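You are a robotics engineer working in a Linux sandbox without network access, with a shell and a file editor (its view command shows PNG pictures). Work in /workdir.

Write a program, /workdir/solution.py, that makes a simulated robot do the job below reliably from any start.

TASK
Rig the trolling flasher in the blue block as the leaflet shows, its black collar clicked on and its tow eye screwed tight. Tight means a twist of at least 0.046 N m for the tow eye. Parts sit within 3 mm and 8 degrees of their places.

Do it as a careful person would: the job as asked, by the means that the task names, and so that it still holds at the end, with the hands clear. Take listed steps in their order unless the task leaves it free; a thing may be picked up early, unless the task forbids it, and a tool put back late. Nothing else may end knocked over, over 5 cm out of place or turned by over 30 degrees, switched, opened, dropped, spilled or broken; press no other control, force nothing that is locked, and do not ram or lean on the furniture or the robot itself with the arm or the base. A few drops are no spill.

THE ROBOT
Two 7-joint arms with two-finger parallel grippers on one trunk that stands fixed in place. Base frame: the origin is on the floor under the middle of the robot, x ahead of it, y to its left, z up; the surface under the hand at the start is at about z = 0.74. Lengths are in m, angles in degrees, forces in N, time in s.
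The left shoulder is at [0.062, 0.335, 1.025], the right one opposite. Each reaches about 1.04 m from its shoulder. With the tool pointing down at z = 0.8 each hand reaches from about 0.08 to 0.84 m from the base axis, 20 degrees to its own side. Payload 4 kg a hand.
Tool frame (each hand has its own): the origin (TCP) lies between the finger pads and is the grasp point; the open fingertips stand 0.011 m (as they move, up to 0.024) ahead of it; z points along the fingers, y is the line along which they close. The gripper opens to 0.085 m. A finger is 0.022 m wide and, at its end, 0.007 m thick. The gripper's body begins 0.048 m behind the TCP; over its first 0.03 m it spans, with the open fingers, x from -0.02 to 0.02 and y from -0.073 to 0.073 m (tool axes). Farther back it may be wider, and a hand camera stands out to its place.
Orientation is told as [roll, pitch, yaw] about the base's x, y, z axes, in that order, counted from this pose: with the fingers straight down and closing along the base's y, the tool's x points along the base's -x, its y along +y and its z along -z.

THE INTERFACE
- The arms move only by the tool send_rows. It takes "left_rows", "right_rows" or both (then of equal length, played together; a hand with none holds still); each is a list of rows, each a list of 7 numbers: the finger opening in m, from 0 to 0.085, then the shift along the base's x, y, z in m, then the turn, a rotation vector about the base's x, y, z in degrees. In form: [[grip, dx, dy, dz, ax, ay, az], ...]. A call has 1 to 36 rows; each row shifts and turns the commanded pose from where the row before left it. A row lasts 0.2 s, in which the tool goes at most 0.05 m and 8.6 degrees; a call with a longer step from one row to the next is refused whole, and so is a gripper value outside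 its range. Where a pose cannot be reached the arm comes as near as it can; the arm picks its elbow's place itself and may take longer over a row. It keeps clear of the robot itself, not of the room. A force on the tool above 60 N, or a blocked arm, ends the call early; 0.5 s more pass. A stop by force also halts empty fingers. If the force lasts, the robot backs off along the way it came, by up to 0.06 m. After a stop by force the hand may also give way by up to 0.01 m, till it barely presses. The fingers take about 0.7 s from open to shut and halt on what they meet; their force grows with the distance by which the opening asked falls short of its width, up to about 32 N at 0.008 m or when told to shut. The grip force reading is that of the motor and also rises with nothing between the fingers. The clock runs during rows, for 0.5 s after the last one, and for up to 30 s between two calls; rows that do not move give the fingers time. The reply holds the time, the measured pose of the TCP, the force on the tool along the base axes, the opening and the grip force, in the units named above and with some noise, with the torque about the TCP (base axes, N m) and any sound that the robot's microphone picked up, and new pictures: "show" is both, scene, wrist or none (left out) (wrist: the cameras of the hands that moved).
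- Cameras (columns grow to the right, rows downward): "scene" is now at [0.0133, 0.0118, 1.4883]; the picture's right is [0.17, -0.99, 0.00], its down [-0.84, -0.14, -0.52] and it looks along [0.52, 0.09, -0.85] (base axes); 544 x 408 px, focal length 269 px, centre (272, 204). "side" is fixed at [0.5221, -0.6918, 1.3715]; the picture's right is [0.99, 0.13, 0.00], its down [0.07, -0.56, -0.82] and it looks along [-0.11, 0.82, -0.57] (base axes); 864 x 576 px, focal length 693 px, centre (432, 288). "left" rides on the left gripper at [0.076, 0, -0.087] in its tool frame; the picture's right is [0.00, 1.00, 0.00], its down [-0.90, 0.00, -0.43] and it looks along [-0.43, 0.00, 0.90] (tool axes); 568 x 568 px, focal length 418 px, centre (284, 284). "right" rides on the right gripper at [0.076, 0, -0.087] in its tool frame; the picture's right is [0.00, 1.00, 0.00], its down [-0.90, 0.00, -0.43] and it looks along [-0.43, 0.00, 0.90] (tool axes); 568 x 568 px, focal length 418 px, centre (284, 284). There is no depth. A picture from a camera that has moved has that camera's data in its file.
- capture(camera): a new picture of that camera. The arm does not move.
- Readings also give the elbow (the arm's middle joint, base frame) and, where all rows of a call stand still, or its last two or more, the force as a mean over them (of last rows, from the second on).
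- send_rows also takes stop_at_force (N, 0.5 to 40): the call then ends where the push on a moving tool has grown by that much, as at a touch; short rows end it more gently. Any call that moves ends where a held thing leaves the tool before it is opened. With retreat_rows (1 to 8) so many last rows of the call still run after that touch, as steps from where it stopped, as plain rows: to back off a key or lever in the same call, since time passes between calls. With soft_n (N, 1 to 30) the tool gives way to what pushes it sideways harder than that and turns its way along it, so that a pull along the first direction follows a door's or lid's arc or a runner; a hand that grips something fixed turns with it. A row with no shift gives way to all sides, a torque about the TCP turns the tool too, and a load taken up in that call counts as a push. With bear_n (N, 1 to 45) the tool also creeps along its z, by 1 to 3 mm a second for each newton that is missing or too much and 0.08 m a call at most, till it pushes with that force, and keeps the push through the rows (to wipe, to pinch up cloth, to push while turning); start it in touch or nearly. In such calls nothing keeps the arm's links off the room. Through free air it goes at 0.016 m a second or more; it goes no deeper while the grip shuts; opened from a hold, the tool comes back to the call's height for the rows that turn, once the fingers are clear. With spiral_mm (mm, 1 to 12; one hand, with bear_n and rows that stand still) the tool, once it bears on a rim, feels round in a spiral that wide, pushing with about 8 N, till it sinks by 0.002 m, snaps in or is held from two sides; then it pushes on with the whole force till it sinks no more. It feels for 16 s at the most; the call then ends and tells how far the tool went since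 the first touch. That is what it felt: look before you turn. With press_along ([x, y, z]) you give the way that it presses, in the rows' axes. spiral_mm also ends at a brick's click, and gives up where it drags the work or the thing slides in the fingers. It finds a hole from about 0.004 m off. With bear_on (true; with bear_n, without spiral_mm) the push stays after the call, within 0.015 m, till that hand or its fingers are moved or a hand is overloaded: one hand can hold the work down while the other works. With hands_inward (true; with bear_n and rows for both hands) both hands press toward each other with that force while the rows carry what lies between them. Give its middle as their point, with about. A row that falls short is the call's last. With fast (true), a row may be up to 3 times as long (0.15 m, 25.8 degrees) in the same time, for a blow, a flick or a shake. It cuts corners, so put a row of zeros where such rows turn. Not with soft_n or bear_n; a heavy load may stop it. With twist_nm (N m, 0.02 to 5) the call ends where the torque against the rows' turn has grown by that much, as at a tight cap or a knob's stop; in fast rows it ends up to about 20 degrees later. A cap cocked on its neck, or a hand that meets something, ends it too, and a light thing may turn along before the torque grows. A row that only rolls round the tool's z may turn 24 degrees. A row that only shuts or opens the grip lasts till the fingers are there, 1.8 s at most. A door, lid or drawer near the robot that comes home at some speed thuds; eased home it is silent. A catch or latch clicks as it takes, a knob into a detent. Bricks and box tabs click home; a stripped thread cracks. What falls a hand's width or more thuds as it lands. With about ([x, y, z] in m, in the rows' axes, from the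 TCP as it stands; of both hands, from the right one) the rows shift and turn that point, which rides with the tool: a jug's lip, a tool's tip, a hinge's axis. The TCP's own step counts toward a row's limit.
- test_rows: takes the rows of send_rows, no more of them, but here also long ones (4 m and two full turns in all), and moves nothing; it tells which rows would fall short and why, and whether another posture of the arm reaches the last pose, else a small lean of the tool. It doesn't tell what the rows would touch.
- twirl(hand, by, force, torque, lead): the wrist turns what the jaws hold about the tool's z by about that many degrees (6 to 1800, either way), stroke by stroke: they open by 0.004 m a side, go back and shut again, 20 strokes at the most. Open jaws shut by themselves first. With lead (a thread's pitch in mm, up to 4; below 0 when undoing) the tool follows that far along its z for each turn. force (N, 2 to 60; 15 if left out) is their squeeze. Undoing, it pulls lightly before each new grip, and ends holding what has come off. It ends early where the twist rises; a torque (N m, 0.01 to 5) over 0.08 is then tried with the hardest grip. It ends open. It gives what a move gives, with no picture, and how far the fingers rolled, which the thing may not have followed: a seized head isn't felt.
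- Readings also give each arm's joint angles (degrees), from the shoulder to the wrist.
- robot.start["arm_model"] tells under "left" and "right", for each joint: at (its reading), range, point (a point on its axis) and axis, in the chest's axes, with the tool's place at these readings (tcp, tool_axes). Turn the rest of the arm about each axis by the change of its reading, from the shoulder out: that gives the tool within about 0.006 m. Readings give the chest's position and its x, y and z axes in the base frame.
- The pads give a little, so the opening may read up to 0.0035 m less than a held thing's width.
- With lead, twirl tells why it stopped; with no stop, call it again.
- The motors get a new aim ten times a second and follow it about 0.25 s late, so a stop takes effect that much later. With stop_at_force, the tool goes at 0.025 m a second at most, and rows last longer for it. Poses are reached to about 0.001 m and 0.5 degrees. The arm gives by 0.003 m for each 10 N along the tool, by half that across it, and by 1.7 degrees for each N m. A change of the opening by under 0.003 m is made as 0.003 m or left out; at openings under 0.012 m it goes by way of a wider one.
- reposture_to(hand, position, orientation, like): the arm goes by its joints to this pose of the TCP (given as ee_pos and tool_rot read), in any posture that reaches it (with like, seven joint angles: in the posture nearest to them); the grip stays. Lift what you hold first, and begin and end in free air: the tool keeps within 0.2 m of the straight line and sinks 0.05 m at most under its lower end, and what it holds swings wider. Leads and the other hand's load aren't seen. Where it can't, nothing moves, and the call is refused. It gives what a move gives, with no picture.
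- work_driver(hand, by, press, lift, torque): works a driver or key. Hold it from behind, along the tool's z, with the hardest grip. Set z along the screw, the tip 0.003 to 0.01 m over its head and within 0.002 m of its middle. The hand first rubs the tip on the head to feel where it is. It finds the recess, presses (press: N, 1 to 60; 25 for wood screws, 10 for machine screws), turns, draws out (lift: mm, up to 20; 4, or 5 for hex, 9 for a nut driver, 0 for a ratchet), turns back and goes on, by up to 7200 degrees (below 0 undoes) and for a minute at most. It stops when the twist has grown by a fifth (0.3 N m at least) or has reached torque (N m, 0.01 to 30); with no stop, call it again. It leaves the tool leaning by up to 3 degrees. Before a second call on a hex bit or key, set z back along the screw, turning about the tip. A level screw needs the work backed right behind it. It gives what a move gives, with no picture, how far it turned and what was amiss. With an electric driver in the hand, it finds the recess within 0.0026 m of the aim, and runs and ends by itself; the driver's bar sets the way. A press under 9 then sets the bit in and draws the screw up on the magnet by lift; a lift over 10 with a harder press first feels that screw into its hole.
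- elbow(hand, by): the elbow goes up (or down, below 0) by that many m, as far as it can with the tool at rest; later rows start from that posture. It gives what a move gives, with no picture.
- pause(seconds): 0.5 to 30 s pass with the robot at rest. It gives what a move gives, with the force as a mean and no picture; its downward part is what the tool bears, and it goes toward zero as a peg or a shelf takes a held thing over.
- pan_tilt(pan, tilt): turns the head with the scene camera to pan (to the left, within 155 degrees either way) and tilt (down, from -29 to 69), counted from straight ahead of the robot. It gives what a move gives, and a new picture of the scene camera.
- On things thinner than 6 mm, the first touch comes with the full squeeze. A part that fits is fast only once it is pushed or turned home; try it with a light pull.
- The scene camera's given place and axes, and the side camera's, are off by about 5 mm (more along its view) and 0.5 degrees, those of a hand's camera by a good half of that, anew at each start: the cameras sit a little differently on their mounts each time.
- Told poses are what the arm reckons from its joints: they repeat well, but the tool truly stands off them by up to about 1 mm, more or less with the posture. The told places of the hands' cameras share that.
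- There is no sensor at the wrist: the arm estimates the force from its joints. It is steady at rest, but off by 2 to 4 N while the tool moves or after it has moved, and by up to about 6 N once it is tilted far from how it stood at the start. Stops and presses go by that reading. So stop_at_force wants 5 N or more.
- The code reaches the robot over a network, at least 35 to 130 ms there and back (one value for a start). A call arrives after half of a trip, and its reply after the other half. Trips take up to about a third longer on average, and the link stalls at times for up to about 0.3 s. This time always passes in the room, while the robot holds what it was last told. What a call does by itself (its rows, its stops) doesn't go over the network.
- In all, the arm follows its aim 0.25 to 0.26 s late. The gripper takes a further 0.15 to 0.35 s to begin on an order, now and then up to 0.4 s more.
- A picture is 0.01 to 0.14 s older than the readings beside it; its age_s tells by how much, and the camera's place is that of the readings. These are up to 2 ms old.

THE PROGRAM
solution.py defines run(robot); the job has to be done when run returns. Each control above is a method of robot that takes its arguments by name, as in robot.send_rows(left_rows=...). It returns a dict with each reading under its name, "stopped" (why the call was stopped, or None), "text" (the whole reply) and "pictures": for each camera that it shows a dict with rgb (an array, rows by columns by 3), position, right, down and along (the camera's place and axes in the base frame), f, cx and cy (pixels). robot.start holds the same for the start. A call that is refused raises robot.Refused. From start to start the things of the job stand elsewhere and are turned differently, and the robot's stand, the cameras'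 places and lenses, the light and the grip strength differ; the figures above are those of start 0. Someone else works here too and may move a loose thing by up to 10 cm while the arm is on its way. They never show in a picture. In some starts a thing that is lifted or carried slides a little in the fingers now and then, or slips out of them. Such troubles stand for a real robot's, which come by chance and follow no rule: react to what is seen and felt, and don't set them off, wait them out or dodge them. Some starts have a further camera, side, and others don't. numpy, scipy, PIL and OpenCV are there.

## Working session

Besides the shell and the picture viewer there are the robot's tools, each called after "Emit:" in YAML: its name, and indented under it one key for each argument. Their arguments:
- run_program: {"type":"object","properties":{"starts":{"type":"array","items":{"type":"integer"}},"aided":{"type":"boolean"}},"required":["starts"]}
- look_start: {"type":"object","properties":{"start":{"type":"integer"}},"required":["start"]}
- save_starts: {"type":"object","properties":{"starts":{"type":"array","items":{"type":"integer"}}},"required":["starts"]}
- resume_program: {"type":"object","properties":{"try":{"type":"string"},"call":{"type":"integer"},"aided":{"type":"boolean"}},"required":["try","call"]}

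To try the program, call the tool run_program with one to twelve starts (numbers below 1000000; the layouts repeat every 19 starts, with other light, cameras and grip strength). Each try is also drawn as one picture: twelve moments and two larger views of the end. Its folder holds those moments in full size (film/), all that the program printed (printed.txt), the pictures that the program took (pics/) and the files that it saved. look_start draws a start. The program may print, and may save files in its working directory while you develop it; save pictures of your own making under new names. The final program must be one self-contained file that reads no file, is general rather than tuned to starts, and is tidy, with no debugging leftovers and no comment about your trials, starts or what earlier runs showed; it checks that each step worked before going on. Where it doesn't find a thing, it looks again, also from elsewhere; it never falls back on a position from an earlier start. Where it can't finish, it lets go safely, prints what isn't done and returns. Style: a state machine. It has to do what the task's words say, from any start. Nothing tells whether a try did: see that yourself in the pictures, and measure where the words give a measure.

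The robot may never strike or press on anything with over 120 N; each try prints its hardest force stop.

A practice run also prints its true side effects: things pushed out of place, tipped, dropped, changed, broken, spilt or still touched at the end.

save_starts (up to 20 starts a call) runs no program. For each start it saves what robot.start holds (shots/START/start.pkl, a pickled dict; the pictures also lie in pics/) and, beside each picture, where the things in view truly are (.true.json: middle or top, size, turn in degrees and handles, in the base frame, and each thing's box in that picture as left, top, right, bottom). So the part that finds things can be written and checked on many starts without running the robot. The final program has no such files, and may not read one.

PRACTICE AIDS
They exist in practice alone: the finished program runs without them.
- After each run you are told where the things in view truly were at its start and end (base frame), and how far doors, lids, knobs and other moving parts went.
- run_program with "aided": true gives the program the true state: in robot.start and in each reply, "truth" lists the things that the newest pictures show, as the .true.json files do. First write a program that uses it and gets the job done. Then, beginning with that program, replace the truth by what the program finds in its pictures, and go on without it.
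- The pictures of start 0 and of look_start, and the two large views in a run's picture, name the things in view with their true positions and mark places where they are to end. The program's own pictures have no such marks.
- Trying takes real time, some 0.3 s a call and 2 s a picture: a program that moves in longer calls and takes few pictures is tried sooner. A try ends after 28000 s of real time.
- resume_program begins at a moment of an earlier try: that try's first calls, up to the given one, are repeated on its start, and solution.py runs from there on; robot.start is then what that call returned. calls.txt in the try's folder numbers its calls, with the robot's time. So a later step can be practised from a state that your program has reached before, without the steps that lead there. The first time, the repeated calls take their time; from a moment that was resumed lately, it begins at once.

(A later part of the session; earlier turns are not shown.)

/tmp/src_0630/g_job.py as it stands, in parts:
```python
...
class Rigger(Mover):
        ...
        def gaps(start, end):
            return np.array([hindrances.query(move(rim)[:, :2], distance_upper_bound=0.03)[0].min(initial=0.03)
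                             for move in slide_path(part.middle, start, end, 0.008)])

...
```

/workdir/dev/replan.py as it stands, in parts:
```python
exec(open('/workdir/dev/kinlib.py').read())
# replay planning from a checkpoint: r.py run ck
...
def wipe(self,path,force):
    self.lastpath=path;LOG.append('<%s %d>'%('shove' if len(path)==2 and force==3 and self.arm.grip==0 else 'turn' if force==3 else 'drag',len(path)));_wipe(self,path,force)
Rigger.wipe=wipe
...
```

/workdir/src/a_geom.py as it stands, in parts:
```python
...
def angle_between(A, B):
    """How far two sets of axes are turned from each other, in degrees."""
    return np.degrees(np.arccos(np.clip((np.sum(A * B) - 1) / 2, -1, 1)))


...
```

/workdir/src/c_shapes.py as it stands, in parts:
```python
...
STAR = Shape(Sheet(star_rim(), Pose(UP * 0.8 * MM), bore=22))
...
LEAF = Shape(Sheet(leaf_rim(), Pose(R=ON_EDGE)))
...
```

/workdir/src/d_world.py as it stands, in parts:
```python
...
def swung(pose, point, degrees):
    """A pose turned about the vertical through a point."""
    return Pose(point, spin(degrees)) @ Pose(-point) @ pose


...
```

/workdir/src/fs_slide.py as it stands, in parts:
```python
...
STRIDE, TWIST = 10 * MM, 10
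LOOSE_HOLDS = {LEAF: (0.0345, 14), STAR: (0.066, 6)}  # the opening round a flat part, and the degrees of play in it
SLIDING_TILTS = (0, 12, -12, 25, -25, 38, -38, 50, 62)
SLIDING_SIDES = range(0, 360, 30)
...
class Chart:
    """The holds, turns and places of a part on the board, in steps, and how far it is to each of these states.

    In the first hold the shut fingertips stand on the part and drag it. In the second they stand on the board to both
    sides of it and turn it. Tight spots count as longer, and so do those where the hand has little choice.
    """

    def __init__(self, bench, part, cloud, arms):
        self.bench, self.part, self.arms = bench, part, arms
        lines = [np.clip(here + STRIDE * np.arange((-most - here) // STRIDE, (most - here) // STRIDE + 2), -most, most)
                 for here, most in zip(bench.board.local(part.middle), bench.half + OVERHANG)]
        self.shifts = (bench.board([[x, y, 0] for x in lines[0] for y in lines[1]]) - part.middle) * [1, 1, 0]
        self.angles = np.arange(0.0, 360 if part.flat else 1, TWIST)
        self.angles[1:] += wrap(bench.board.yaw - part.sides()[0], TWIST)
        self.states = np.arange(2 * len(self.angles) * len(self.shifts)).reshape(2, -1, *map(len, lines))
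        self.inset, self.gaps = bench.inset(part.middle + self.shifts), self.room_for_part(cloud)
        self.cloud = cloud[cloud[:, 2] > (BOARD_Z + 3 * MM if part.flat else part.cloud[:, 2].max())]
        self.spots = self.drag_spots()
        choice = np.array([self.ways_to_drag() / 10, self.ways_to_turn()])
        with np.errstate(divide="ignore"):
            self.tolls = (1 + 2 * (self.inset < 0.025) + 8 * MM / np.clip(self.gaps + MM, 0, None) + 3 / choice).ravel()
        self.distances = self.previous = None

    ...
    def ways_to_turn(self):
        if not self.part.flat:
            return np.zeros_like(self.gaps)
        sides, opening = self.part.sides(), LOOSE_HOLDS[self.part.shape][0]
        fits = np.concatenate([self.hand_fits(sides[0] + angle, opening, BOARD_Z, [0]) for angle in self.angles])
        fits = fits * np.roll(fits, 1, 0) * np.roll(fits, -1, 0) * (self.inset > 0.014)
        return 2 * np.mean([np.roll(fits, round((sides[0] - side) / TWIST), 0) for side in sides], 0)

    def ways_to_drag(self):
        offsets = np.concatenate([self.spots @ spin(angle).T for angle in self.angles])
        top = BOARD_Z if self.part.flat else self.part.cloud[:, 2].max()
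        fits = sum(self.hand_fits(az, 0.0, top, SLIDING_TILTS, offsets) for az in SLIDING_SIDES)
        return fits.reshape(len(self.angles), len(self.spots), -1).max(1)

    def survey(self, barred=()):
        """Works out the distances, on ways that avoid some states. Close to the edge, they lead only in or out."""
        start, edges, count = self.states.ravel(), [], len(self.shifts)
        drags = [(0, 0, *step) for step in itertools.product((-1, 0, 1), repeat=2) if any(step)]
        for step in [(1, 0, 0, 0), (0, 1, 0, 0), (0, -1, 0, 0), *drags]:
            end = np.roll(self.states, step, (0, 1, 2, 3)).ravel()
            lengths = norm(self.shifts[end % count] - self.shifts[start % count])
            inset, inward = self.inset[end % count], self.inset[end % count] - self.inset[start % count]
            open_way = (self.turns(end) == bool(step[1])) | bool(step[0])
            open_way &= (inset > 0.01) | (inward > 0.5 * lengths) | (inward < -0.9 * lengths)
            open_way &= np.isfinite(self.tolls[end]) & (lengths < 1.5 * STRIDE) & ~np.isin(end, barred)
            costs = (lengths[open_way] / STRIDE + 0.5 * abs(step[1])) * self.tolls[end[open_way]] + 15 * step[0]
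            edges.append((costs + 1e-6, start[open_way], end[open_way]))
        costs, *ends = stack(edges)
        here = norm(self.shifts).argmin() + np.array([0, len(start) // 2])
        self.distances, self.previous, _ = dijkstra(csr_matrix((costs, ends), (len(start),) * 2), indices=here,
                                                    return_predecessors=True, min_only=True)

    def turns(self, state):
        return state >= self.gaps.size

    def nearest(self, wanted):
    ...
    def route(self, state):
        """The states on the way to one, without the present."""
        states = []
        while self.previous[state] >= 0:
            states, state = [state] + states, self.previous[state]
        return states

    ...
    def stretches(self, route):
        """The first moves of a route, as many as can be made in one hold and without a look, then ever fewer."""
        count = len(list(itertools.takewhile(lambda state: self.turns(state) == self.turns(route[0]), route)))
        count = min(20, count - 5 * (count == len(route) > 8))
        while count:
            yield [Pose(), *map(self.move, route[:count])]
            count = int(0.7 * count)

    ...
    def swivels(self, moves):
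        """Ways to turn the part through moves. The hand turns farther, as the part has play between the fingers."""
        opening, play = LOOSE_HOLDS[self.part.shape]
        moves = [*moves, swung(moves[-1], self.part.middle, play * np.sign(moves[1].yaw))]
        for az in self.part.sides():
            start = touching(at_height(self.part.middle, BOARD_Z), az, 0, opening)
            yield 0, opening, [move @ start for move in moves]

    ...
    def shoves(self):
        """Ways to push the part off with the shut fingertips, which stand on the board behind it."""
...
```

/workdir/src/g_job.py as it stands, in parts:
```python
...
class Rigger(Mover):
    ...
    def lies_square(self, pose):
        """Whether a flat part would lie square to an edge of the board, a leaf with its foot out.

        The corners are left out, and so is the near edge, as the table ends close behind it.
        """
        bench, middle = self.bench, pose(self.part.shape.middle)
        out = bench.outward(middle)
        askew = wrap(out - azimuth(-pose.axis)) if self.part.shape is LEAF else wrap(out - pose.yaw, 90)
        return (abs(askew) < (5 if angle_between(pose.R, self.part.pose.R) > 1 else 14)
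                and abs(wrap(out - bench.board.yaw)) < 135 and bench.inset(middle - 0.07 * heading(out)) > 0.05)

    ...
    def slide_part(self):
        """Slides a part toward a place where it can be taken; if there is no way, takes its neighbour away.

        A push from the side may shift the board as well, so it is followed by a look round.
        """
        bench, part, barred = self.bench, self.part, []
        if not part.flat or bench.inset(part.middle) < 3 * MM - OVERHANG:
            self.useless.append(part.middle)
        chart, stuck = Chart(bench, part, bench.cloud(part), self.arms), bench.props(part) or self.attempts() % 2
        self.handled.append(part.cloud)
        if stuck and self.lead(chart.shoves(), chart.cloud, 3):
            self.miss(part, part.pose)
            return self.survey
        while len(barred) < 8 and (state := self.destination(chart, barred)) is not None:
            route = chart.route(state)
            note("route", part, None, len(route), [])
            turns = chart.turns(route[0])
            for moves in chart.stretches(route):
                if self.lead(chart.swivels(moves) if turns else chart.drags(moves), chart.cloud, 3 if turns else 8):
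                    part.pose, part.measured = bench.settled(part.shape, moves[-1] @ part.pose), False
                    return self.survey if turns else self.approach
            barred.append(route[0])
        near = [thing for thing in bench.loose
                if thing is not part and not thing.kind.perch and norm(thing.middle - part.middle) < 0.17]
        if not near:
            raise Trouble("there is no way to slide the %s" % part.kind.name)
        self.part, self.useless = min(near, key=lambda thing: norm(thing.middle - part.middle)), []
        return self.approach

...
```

```bash
cd /workdir; cat > /tmp/edit2.py <<'EOF'
import sys
sys.path.insert(0,'/workdir/dev'); from sub import sub
f='fs_slide.py'
sub(f,'''LOOSE_HOLDS = {LEAF: (0.0345, 14), STAR: (0.066, 6)}  # the opening round a flat part, and the degrees of play in it
''','''# To turn a flat part: the opening round it, the degrees by which the hand starts ahead of it, and the play left then.
LOOSE_HOLDS = {LEAF: (0.05, 35, 13), STAR: (0.078, 5, 13)}
''')
sub(f,'''    In the first hold the shut fingertips stand on the part and drag it. In the second they stand on the board to both
    sides of it and turn it. Tight spots count as longer, and so do those where the hand has little choice.
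''','''    In hold 0 the shut fingertips stand on the part and drag it. In holds 1 and 2 they stand on the board to both sides
    of it and turn it left or right. Tight spots count as longer, and so do those where the hand has little choice.
''')
sub(f,"np.arange(2 * len(self.angles) * len(self.shifts)).reshape(2, -1,","np.arange(3 * len(self.angles) * len(self.shifts)).reshape(3, -1,")
sub(f,"[self.ways_to_drag() / 10, self.ways_to_turn()]","[self.ways_to_drag() / 10, *self.ways_to_turn()]")
sub(f,'''        if not self.part.flat:
            return np.zeros_like(self.gaps)
        sides, opening = self.part.sides(), LOOSE_HOLDS[self.part.shape][0]
''','''        if not self.part.flat:
            return [np.zeros_like(self.gaps)] * 2
        sides, (opening, ahead, play) = self.part.sides(), LOOSE_HOLDS[self.part.shape]
''')
sub(f,'''* (self.inset > 0.014)
        return 2 * np.mean([np.roll(fits, round((sides[0] - side) / TWIST), 0) for side in sides], 0)
''','''* (self.inset > 0.019)
        return [2 * np.mean([np.roll(fits, round((sides[0] - side - lead) / TWIST), 0) for side in sides], 0)
                for lead in (ahead + play / 2, -ahead - play / 2)]
''')
sub(f,'''        drags = [(0, 0, *step) for step in itertools.product((-1, 0, 1), repeat=2) if any(step)]
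        for step in [(1, 0, 0, 0), (0, 1, 0, 0), (0, -1, 0, 0), *drags]:
''','''        drags = [(0, 0, *step) for step in itertools.product((-1, 0, 1), repeat=2) if any(step)]
        for step in [(1, 0, 0, 0), (-1, 0, 0, 0), (0, 1, 0, 0), (0, -1, 0, 0), *drags]:
''')
sub(f,"open_way = (self.turns(end) == bool(step[1])) | bool(step[0])","open_way = (self.hold(end) == -step[1] % 3) | bool(step[0])")
sub(f,"+ 15 * step[0]","+ 15 * abs(step[0])")
sub(f,"np.array([0, len(start) // 2])","self.gaps.size * np.arange(3)")
sub(f,'''    def turns(self, state):
        return state >= self.gaps.size
''','''    def hold(self, state):
        return state // self.gaps.size
''')
sub(f,"self.turns(state) == self.turns(route[0])","self.hold(state) == self.hold(route[0])")
sub(f,'''        opening, play = LOOSE_HOLDS[self.part.shape]
        moves = [*moves, swung(moves[-1], self.part.middle, play * np.sign(moves[1].yaw))]
        for az in self.part.sides():
''','''        (opening, ahead, play), sense = LOOSE_HOLDS[self.part.shape], np.sign(moves[1].yaw)
        moves = [*moves, swung(moves[-1], self.part.middle, sense * play)]
        for az in self.part.sides() + sense * ahead:
''')
g='g_job.py'
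sub(g,"turns = chart.turns(route[0])","turns = chart.hold(route[0])")
sub(g,"chart.cloud, 3 if turns else 8)","chart.cloud, 4 if turns else 8)")
sub(g,"self.lead(chart.shoves(), chart.cloud, 3)","self.lead(chart.shoves(), chart.cloud, 4)")
sub(g,"< (5 if angle_between(pose.R, self.part.pose.R) > 1 else 14)","< (5 if angle_between(pose.R, self.part.pose.R) > 1 else 15)")
EOF
python3 /tmp/edit2.py; sed -i 's/force==3/force==4/g' dev/replan.py
export OMP_NUM_THREADS=1; (timeout 550 python3 dev/kinflat.py leaf 0 1 2 3 4 5 6 7 8 9 10 11 > /tmp/a.txt 2>&1 &  timeout 550 python3 dev/kinflat.py star 0 1 2 3 4 5 6 8 9 10 11 > /tmp/b.txt 2>&1; wait); cat /tmp/a.txt /tmp/b.txt
```

```text
0 n=12 17s leaf at [ 0.056 -0.085  0.   ] az 5 lean 89: <drag 7> touch r(-59,0) -> [ 0.02 -0.14] az 5 (4s) <turn 10> touch r(40,0) -> [ 0.02 -0.14] az 89 (3s) <drag 21> touch r(59,0) -> [ 0.02 -0.34] az 89 (3s) <drag 7> touch r(59,0) -> [ 0.02 -0.4 ] az 89 (3s) shut r(89,-3) in 1.0 r(89,68) shut r(179,-7) in 1.0 r(0,-7) 
1 n=12 19s leaf at [ 0.05  -0.104  0.   ] az 57 lean 89: <turn 5> touch r(-87,0) -> [ 0.05 -0.1 ] az 89 (4s) <drag 21> touch r(-30,0) -> [ 0.02 -0.3 ] az 89 (4s) <drag 6> touch r(-29,0) -> [ 0.02 -0.35] az 89 (4s) <drag 6> touch r(-29,0) -> [ 0.02 -0.4 ] az 89 (4s) shut r(-90,3) in 1.0 r(-90,-68) shut r(179,-7) in 1.0 r(0,-7) 
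2 n=12 38s leaf at [ 0.128 -0.092  0.   ] az 38 lean 89: <turn 8> touch r(-106,0) -> [ 0.13 -0.09] az 99 (6s) <drag 3> touch r(-29,0) -> [ 0.13 -0.11] az 99 (5s) <turn 7> touch r(134,0) -> [ 0.13 -0.11] az 149 (6s) <turn 5> touch r(-175,0) -> [ 0.13 -0.11] az 179 (6s) <drag 5> touch r(60,0) -> [ 0.17 -0.12] az 179 (6s) shut r(0,11) in 1.0 r(-94,-59) shut r(175,-7) in 1.0 r(0,-8) 
3 n=12 15s leaf at [-0.027 -0.167  0.   ] az -150 lean 89: <drag 16> touch r(0,0) -> [-0.03 -0.32] az -150 (4s) <turn 14> touch r(-5,0) -> [-0.03 -0.32] az 89 (4s) <drag 9> touch r(-59,0) -> [-0.03 -0.4 ] az 89 (4s) shut r(-90,3) in 1.0 r(-90,-68) shut r(179,-7) in 1.0 r(0,-8) 
4 n=12 18s leaf at [ 0.079 -0.097  0.   ] az -176 lean 89: <drag 5> touch r(0,0) -> [ 0.12 -0.1 ] az -176 (5s) <drag 6> touch r(0,0) -> [ 0.17 -0.1 ] az -175 (5s) shut r(3,11) in 1.0 r(-90,-59) shut r(0,-8) in 1.0 r(0,-8) 
5 n=12 29s leaf at [ 0.031 -0.134  0.   ] az -72 lean 89: <drag 2> touch r(0,0) -> [ 0.02 -0.13] az -72 (5s) <turn 13> touch l(-107,0) -> [ 0.02 -0.13] az 179 (5s) <drag 11> touch r(0,0) -> [ 0.12 -0.14] az 179 (5s) <drag 6> touch r(0,0) -> [ 0.17 -0.14] az 179 (5s) shut r(0,11) in 1.0 r(-92,-60) shut r(177,-7) in 1.0 r(0,-7) 
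6 n=12 18s leaf at [ 0.137 -0.234  0.   ] az 134 lean 89: <drag 9> touch r(0,0) -> [ 0.13 -0.15] az 134 (4s) <turn 7> touch r(-10,0) -> [ 0.13 -0.15] az 179 (4s) <drag 5> touch r(59,12) -> [ 0.17 -0.16] az 179 (4s) shut r(0,19) in 1.0 r(-94,-51) shut r(175,-7) in 1.0 r(0,-7) 
7 n=12 29s leaf at [-0.034 -0.158  0.   ] az -133 lean 89: <turn 7> touch r(11,0) -> [-0.03 -0.16] az 179 (6s) <drag 16> touch r(-30,0) -> [ 0.12 -0.1 ] az 179 (6s) <drag 6> touch r(-29,0) -> [ 0.16 -0.1 ] az 179 (6s) shut r(0,11) in 1.0 r(-89,-60) shut r(-179,-7) in 1.0 r(0,-8) 
8 n=12 15s leaf at [ 0.019 -0.22   0.   ] az -76 lean 89: <drag 14> touch r(-59,0) -> [ 0.01 -0.35] az -76 (4s) <turn 19> touch r(-41,0) -> [ 0.01 -0.35] az 89 (4s) <drag 6> touch r(59,0) -> [ 0.01 -0.4 ] az 89 (4s) shut r(89,-2) in 1.0 r(89,67) shut r(0,-8) in 1.0 r(0,-7) 
9 n=12 28s leaf at [ 0.058 -0.111  0.   ] az -80 lean 89: <drag 5> touch r(-29,0) -> [ 0.02 -0.14] az -80 (5s) <turn 12> touch r(64,0) -> [ 0.02 -0.14] az -179 (6s) <drag 13> touch r(-30,0) -> [ 0.14 -0.12] az -179 (5s) <drag 6> touch r(-29,0) -> [ 0.17 -0.14] az -179 (5s) shut r(0,11) in 1.0 r(-94,-59) shut r(-4,-8) in 1.0 r(0,-8) 
10 n=12 13s leaf at [ 0.017 -0.125  0.   ] az 52 lean 89: <turn 6> touch r(-92,0) -> [ 0.02 -0.13] az 90 (3s) <drag 21> touch r(-29,0) -> [-0.07 -0.33] az 90 (3s) <drag 8> touch r(-59,0) -> [-0.07 -0.39] az 90 (3s) shut r(-89,10) in 1.0 r(-87,-59) shut r(2,-7) in 1.0 r(0,-8) 
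11 n=12 27s leaf at [ 0.13  -0.132  0.   ] az 10 lean 89: <drag 4> touch r(0,0) -> [ 0.13 -0.1 ] az 10 (6s) <turn 19> touch r(45,0) -> [ 0.13 -0.1 ] az 179 (6s) <drag 5> touch r(-59,0) -> [ 0.17 -0.1 ] az 179 (6s) shut r(0,10) in 1.0 r(-89,-60) shut r(-179,-7) in 1.0 r(0,-7) 
0 n=4 21s disc star at [ 0.005  0.26  -0.   ] az 0 lean 0: <drag 4> touch l(-59,0) -> [-0.02  0.27] az 53 (5s) <turn 6> touch l(-36,0) -> [-0.02  0.27] az 73 (5s) <drag 9> touch l(30,0) -> [-0.02  0.35] az 0 (5s) <drag 6> touch l(29,0) -> [-0.02  0.39] az 89 (5s) shut l(89,32) >l(0,52) 
1 n=4 17s disc star at [ 0.084  0.227 -0.   ] az 0 lean 0: <turn 6> touch l(-56,0) -> [0.08 0.23] az 53 (5s) <drag 7> touch l(-59,0) -> [0.12 0.26] az 0 (6s) <drag 6> touch l(-59,0) -> [0.16 0.27] az 0 (5s) shut l(0,32) >l(0,52) 
2 n=4 16s disc star at [ 0.067  0.157 -0.   ] az 0 lean 0: <turn 5> touch l(-23,0) -> [0.07 0.16] az 53 (5s) <drag 20> touch l(30,0) -> [0.12 0.35] az 0 (5s) <drag 6> touch l(29,0) -> [0.1  0.39] az 89 (5s) shut l(89,32) >l(0,51) 
3 n=4 16s disc star at [-0.047  0.305 -0.   ] az 0 lean 0: <turn 6> touch l(33,0) -> [-0.05  0.31] az 53 (5s) <drag 5> touch l(-59,0) -> [-0.05  0.35] az 0 (5s) <drag 6> touch l(-59,0) -> [-0.05  0.39] az 89 (5s) shut l(89,32) >l(-90,52) 
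4 n=4 19s disc star at [ 0.051  0.183 -0.   ] az 0 lean 0: <turn 7> touch l(-48,0) -> [0.05 0.18] az 53 (5s) <drag 14> touch l(-89,0) -> [0.12 0.29] az 0 (5s) <drag 6> touch l(-89,0) -> [0.16 0.3 ] az 0 (5s) shut l(0,32) >l(-89,52) 
5 n=4 21s disc star at [ 0.029  0.239 -0.   ] az 0 lean 0: <drag 4> touch l(-59,0) -> [0.04 0.21] az 53 (5s) <turn 6> touch l(-51,0) -> [0.04 0.21] az 31 (5s) <drag 9> touch l(-59,0) -> [0.12 0.22] az 0 (5s) <drag 6> touch l(-59,0) -> [0.16 0.22] az 0 (5s) shut l(0,32) >l(-90,52) 
6 n=4 15s disc star at [-0.013  0.137 -0.   ] az 0 lean 0: <turn 6> touch r(57,0) -> [-0.01  0.14] az 53 (5s) <drag 21> touch l(0,0) -> [-0.02  0.34] az 0 (5s) <drag 7> touch l(59,0) -> [-0.02  0.39] az 89 (5s) shut l(89,32) >l(-90,51) 
8 n=4 10s disc star at [ 0.123  0.229 -0.   ] az 0 lean 0: <turn 5> touch l(23,0) -> [0.12 0.23] az 53 (4s) <drag 6> touch l(-29,0) -> [0.16 0.23] az 0 (5s) shut l(0,33) >l(-90,51) 
9 n=4 9s disc star at [ 0.13   0.207 -0.   ] az 0 lean 0: <turn 5> touch l(27,0) -> [0.13 0.21] az 53 (4s) <drag 9> touch l(-29,0) -> [0.16 0.26] az 0 (4s) shut l(0,33) >l(0,51) 
10 n=4 15s disc star at [ 0.049  0.191 -0.   ] az 0 lean 0: <turn 5> touch l(-26,0) -> [0.05 0.19] az 53 (4s) <drag 8> touch l(30,0) -> [0.12 0.23] az 0 (5s) <drag 6> touch l(30,0) -> [0.16 0.24] az 0 (5s) shut l(0,32) >l(0,51) 
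11 n=4 16s disc star at [ 0.032  0.141 -0.   ] az 0 lean 0: <turn 6> touch r(37,0) -> [0.03 0.14] az 53 (4s) <drag 10> touch r(30,12) -> [0.12 0.14] az 0 (5s) <drag 6> touch r(30,11) -> [0.16 0.14] az 0 (5s) shut r(0,32) >r(89,52) 
```

```bash
cd /workdir && ls src dev/bak && wc -l src/* && cp -r src dev/bak/src_040 && cat mk.sh && cat dev/d37.py
```

```text
dev/bak:
final_026.py
final_029.py
final_030.py
src_026
src_029
src_030
src_031
src_032
src_0630
src_0840
src_pre024
src_pre025
src_pre026
src_run023

src:
a_geom.py
b_arm.py
c_shapes.py
d_world.py
e2_survey.py
e_motion.py
f_grasp.py
fs_slide.py
g_job.py
   153 src/a_geom.py
   332 src/b_arm.py
   359 src/c_shapes.py
   207 src/d_world.py
   320 src/e2_survey.py
   173 src/e_motion.py
   140 src/f_grasp.py
   191 src/fs_slide.py
  1111 src/g_job.py
  2986 total
#!/bin/bash
# usage: mk.sh [UNTIL] [RESUME file]
cd /workdir
(cat src/*.py dev/dbg.py; echo "UNTIL=${1:-99};RESUME='${2:+/workdir/$2}'"; cat ${DRIVE:-dev/drive.py}) > solution.py
python3 -c "exec(open('/workdir/solution.py').read())"

import builtins
def print(*a,**k):
    builtins.print(*a,**k)
    if 'file' not in k: say('!!',*a)
def run(robot):
    robot=Counted(robot)
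    if RESUME:
        robot.n=int(RESUME[-7:-3]);job,state=load_state(RESUME,robot);job.get_bearings=state
    else: job=Rigger(robot)
    try: job.run()
    except SystemExit: pass
    except Exception:
        import traceback;print(traceback.format_exc()[-900:])

LIMIT=1000
def now(self): return max(a.reply['t'] for a in self.arms)
def is_due(self,thing): return thing.kind.name==self.todo[0]
def advance(self,why):
    print('EXPERIMENT',self.todo[0],why,'t',now(self));self.todo=self.todo[1:];self.dropped=False
    self.troubles=self.handlings=0;self.misleading=[];self.useless=[];self.trails={}
def next_part(self):
    if not hasattr(self,'todo'):
        self.rng=np.random.default_rng(int(abs(self.bench.board.p[0])*1e6));self.dropped=False
        self.todo=['leaf','disc star','leaf','leaf','leaf'] if self.rng.random()<.6 else ['disc star','leaf','leaf','leaf','leaf']
        self.shaft=Thing(KINDS['shaft'],self.block.pose)
    if self.troubles>=4:
        k=self.todo[0];advance(self,'GIVEN UP');self.todo=[x for x in self.todo if x!=k]
    if not self.todo or now(self)>LIMIT and not self.dropped or now(self)>LIMIT+250: return self.finish
    due=sorted([t for t in self.bench.loose if self.is_due(t)],key=lambda t:(t.perched,-self.from_block(t.middle)))
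    if not due or self.dropped and len(due)<ORDER.count(self.todo[0]): raise Trouble('not to be seen')
    if self.dropped and due[0].perched: advance(self,'fell back');return self.next_part
    self.part=due[0]
    return self.approach
def place(self):
    if not (self.grasp.final and self.is_due(self.part)): return self.lay_aside()
    arm=self.arm
    note('held',Thing(self.part.kind,arm.held),None,0,[arm.look().in_hand()])
    if self.dropped:
        advance(self,'RECOVERED')
        if not self.todo or not self.is_due(self.part) or now(self)>LIMIT: return self.give_back
    r=self.rng.uniform
    off=[r(-.1,.025),r(.02,.17),0] if self.part.shape is LEAF else [r(-.09,.02),r(-.13,-.03),0]
    self.leave(arm);self.go(arm,arm.aim.shifted(off))
    self.dropped=True;print('DROP',self.part.kind.name,np.round(off,3),'t',now(self))
    arm.load=None
    arm.set_grip(arm.width+.008,rest=3);arm.slide(UP*.02,step=.01);arm.set_grip(0,rest=3)
    arm.lost=arm.pose@arm.held
    raise Trouble('dropped on purpose')
def give_back(self):
    st=self.put_back()
    if st==self.set_down: self.set_down()
    self.part.fallen=self.part.fallen and st==self.set_down
    return self.next_part
Rigger.place=place;Rigger.next_part=next_part;Rigger.is_due=is_due;Rigger.give_back=give_back
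_ck=checkpoint
def checkpoint(job,state):
    _ck(job,state)
    if now(job)>LIMIT+400: raise SystemExit
LIMIT=850
```

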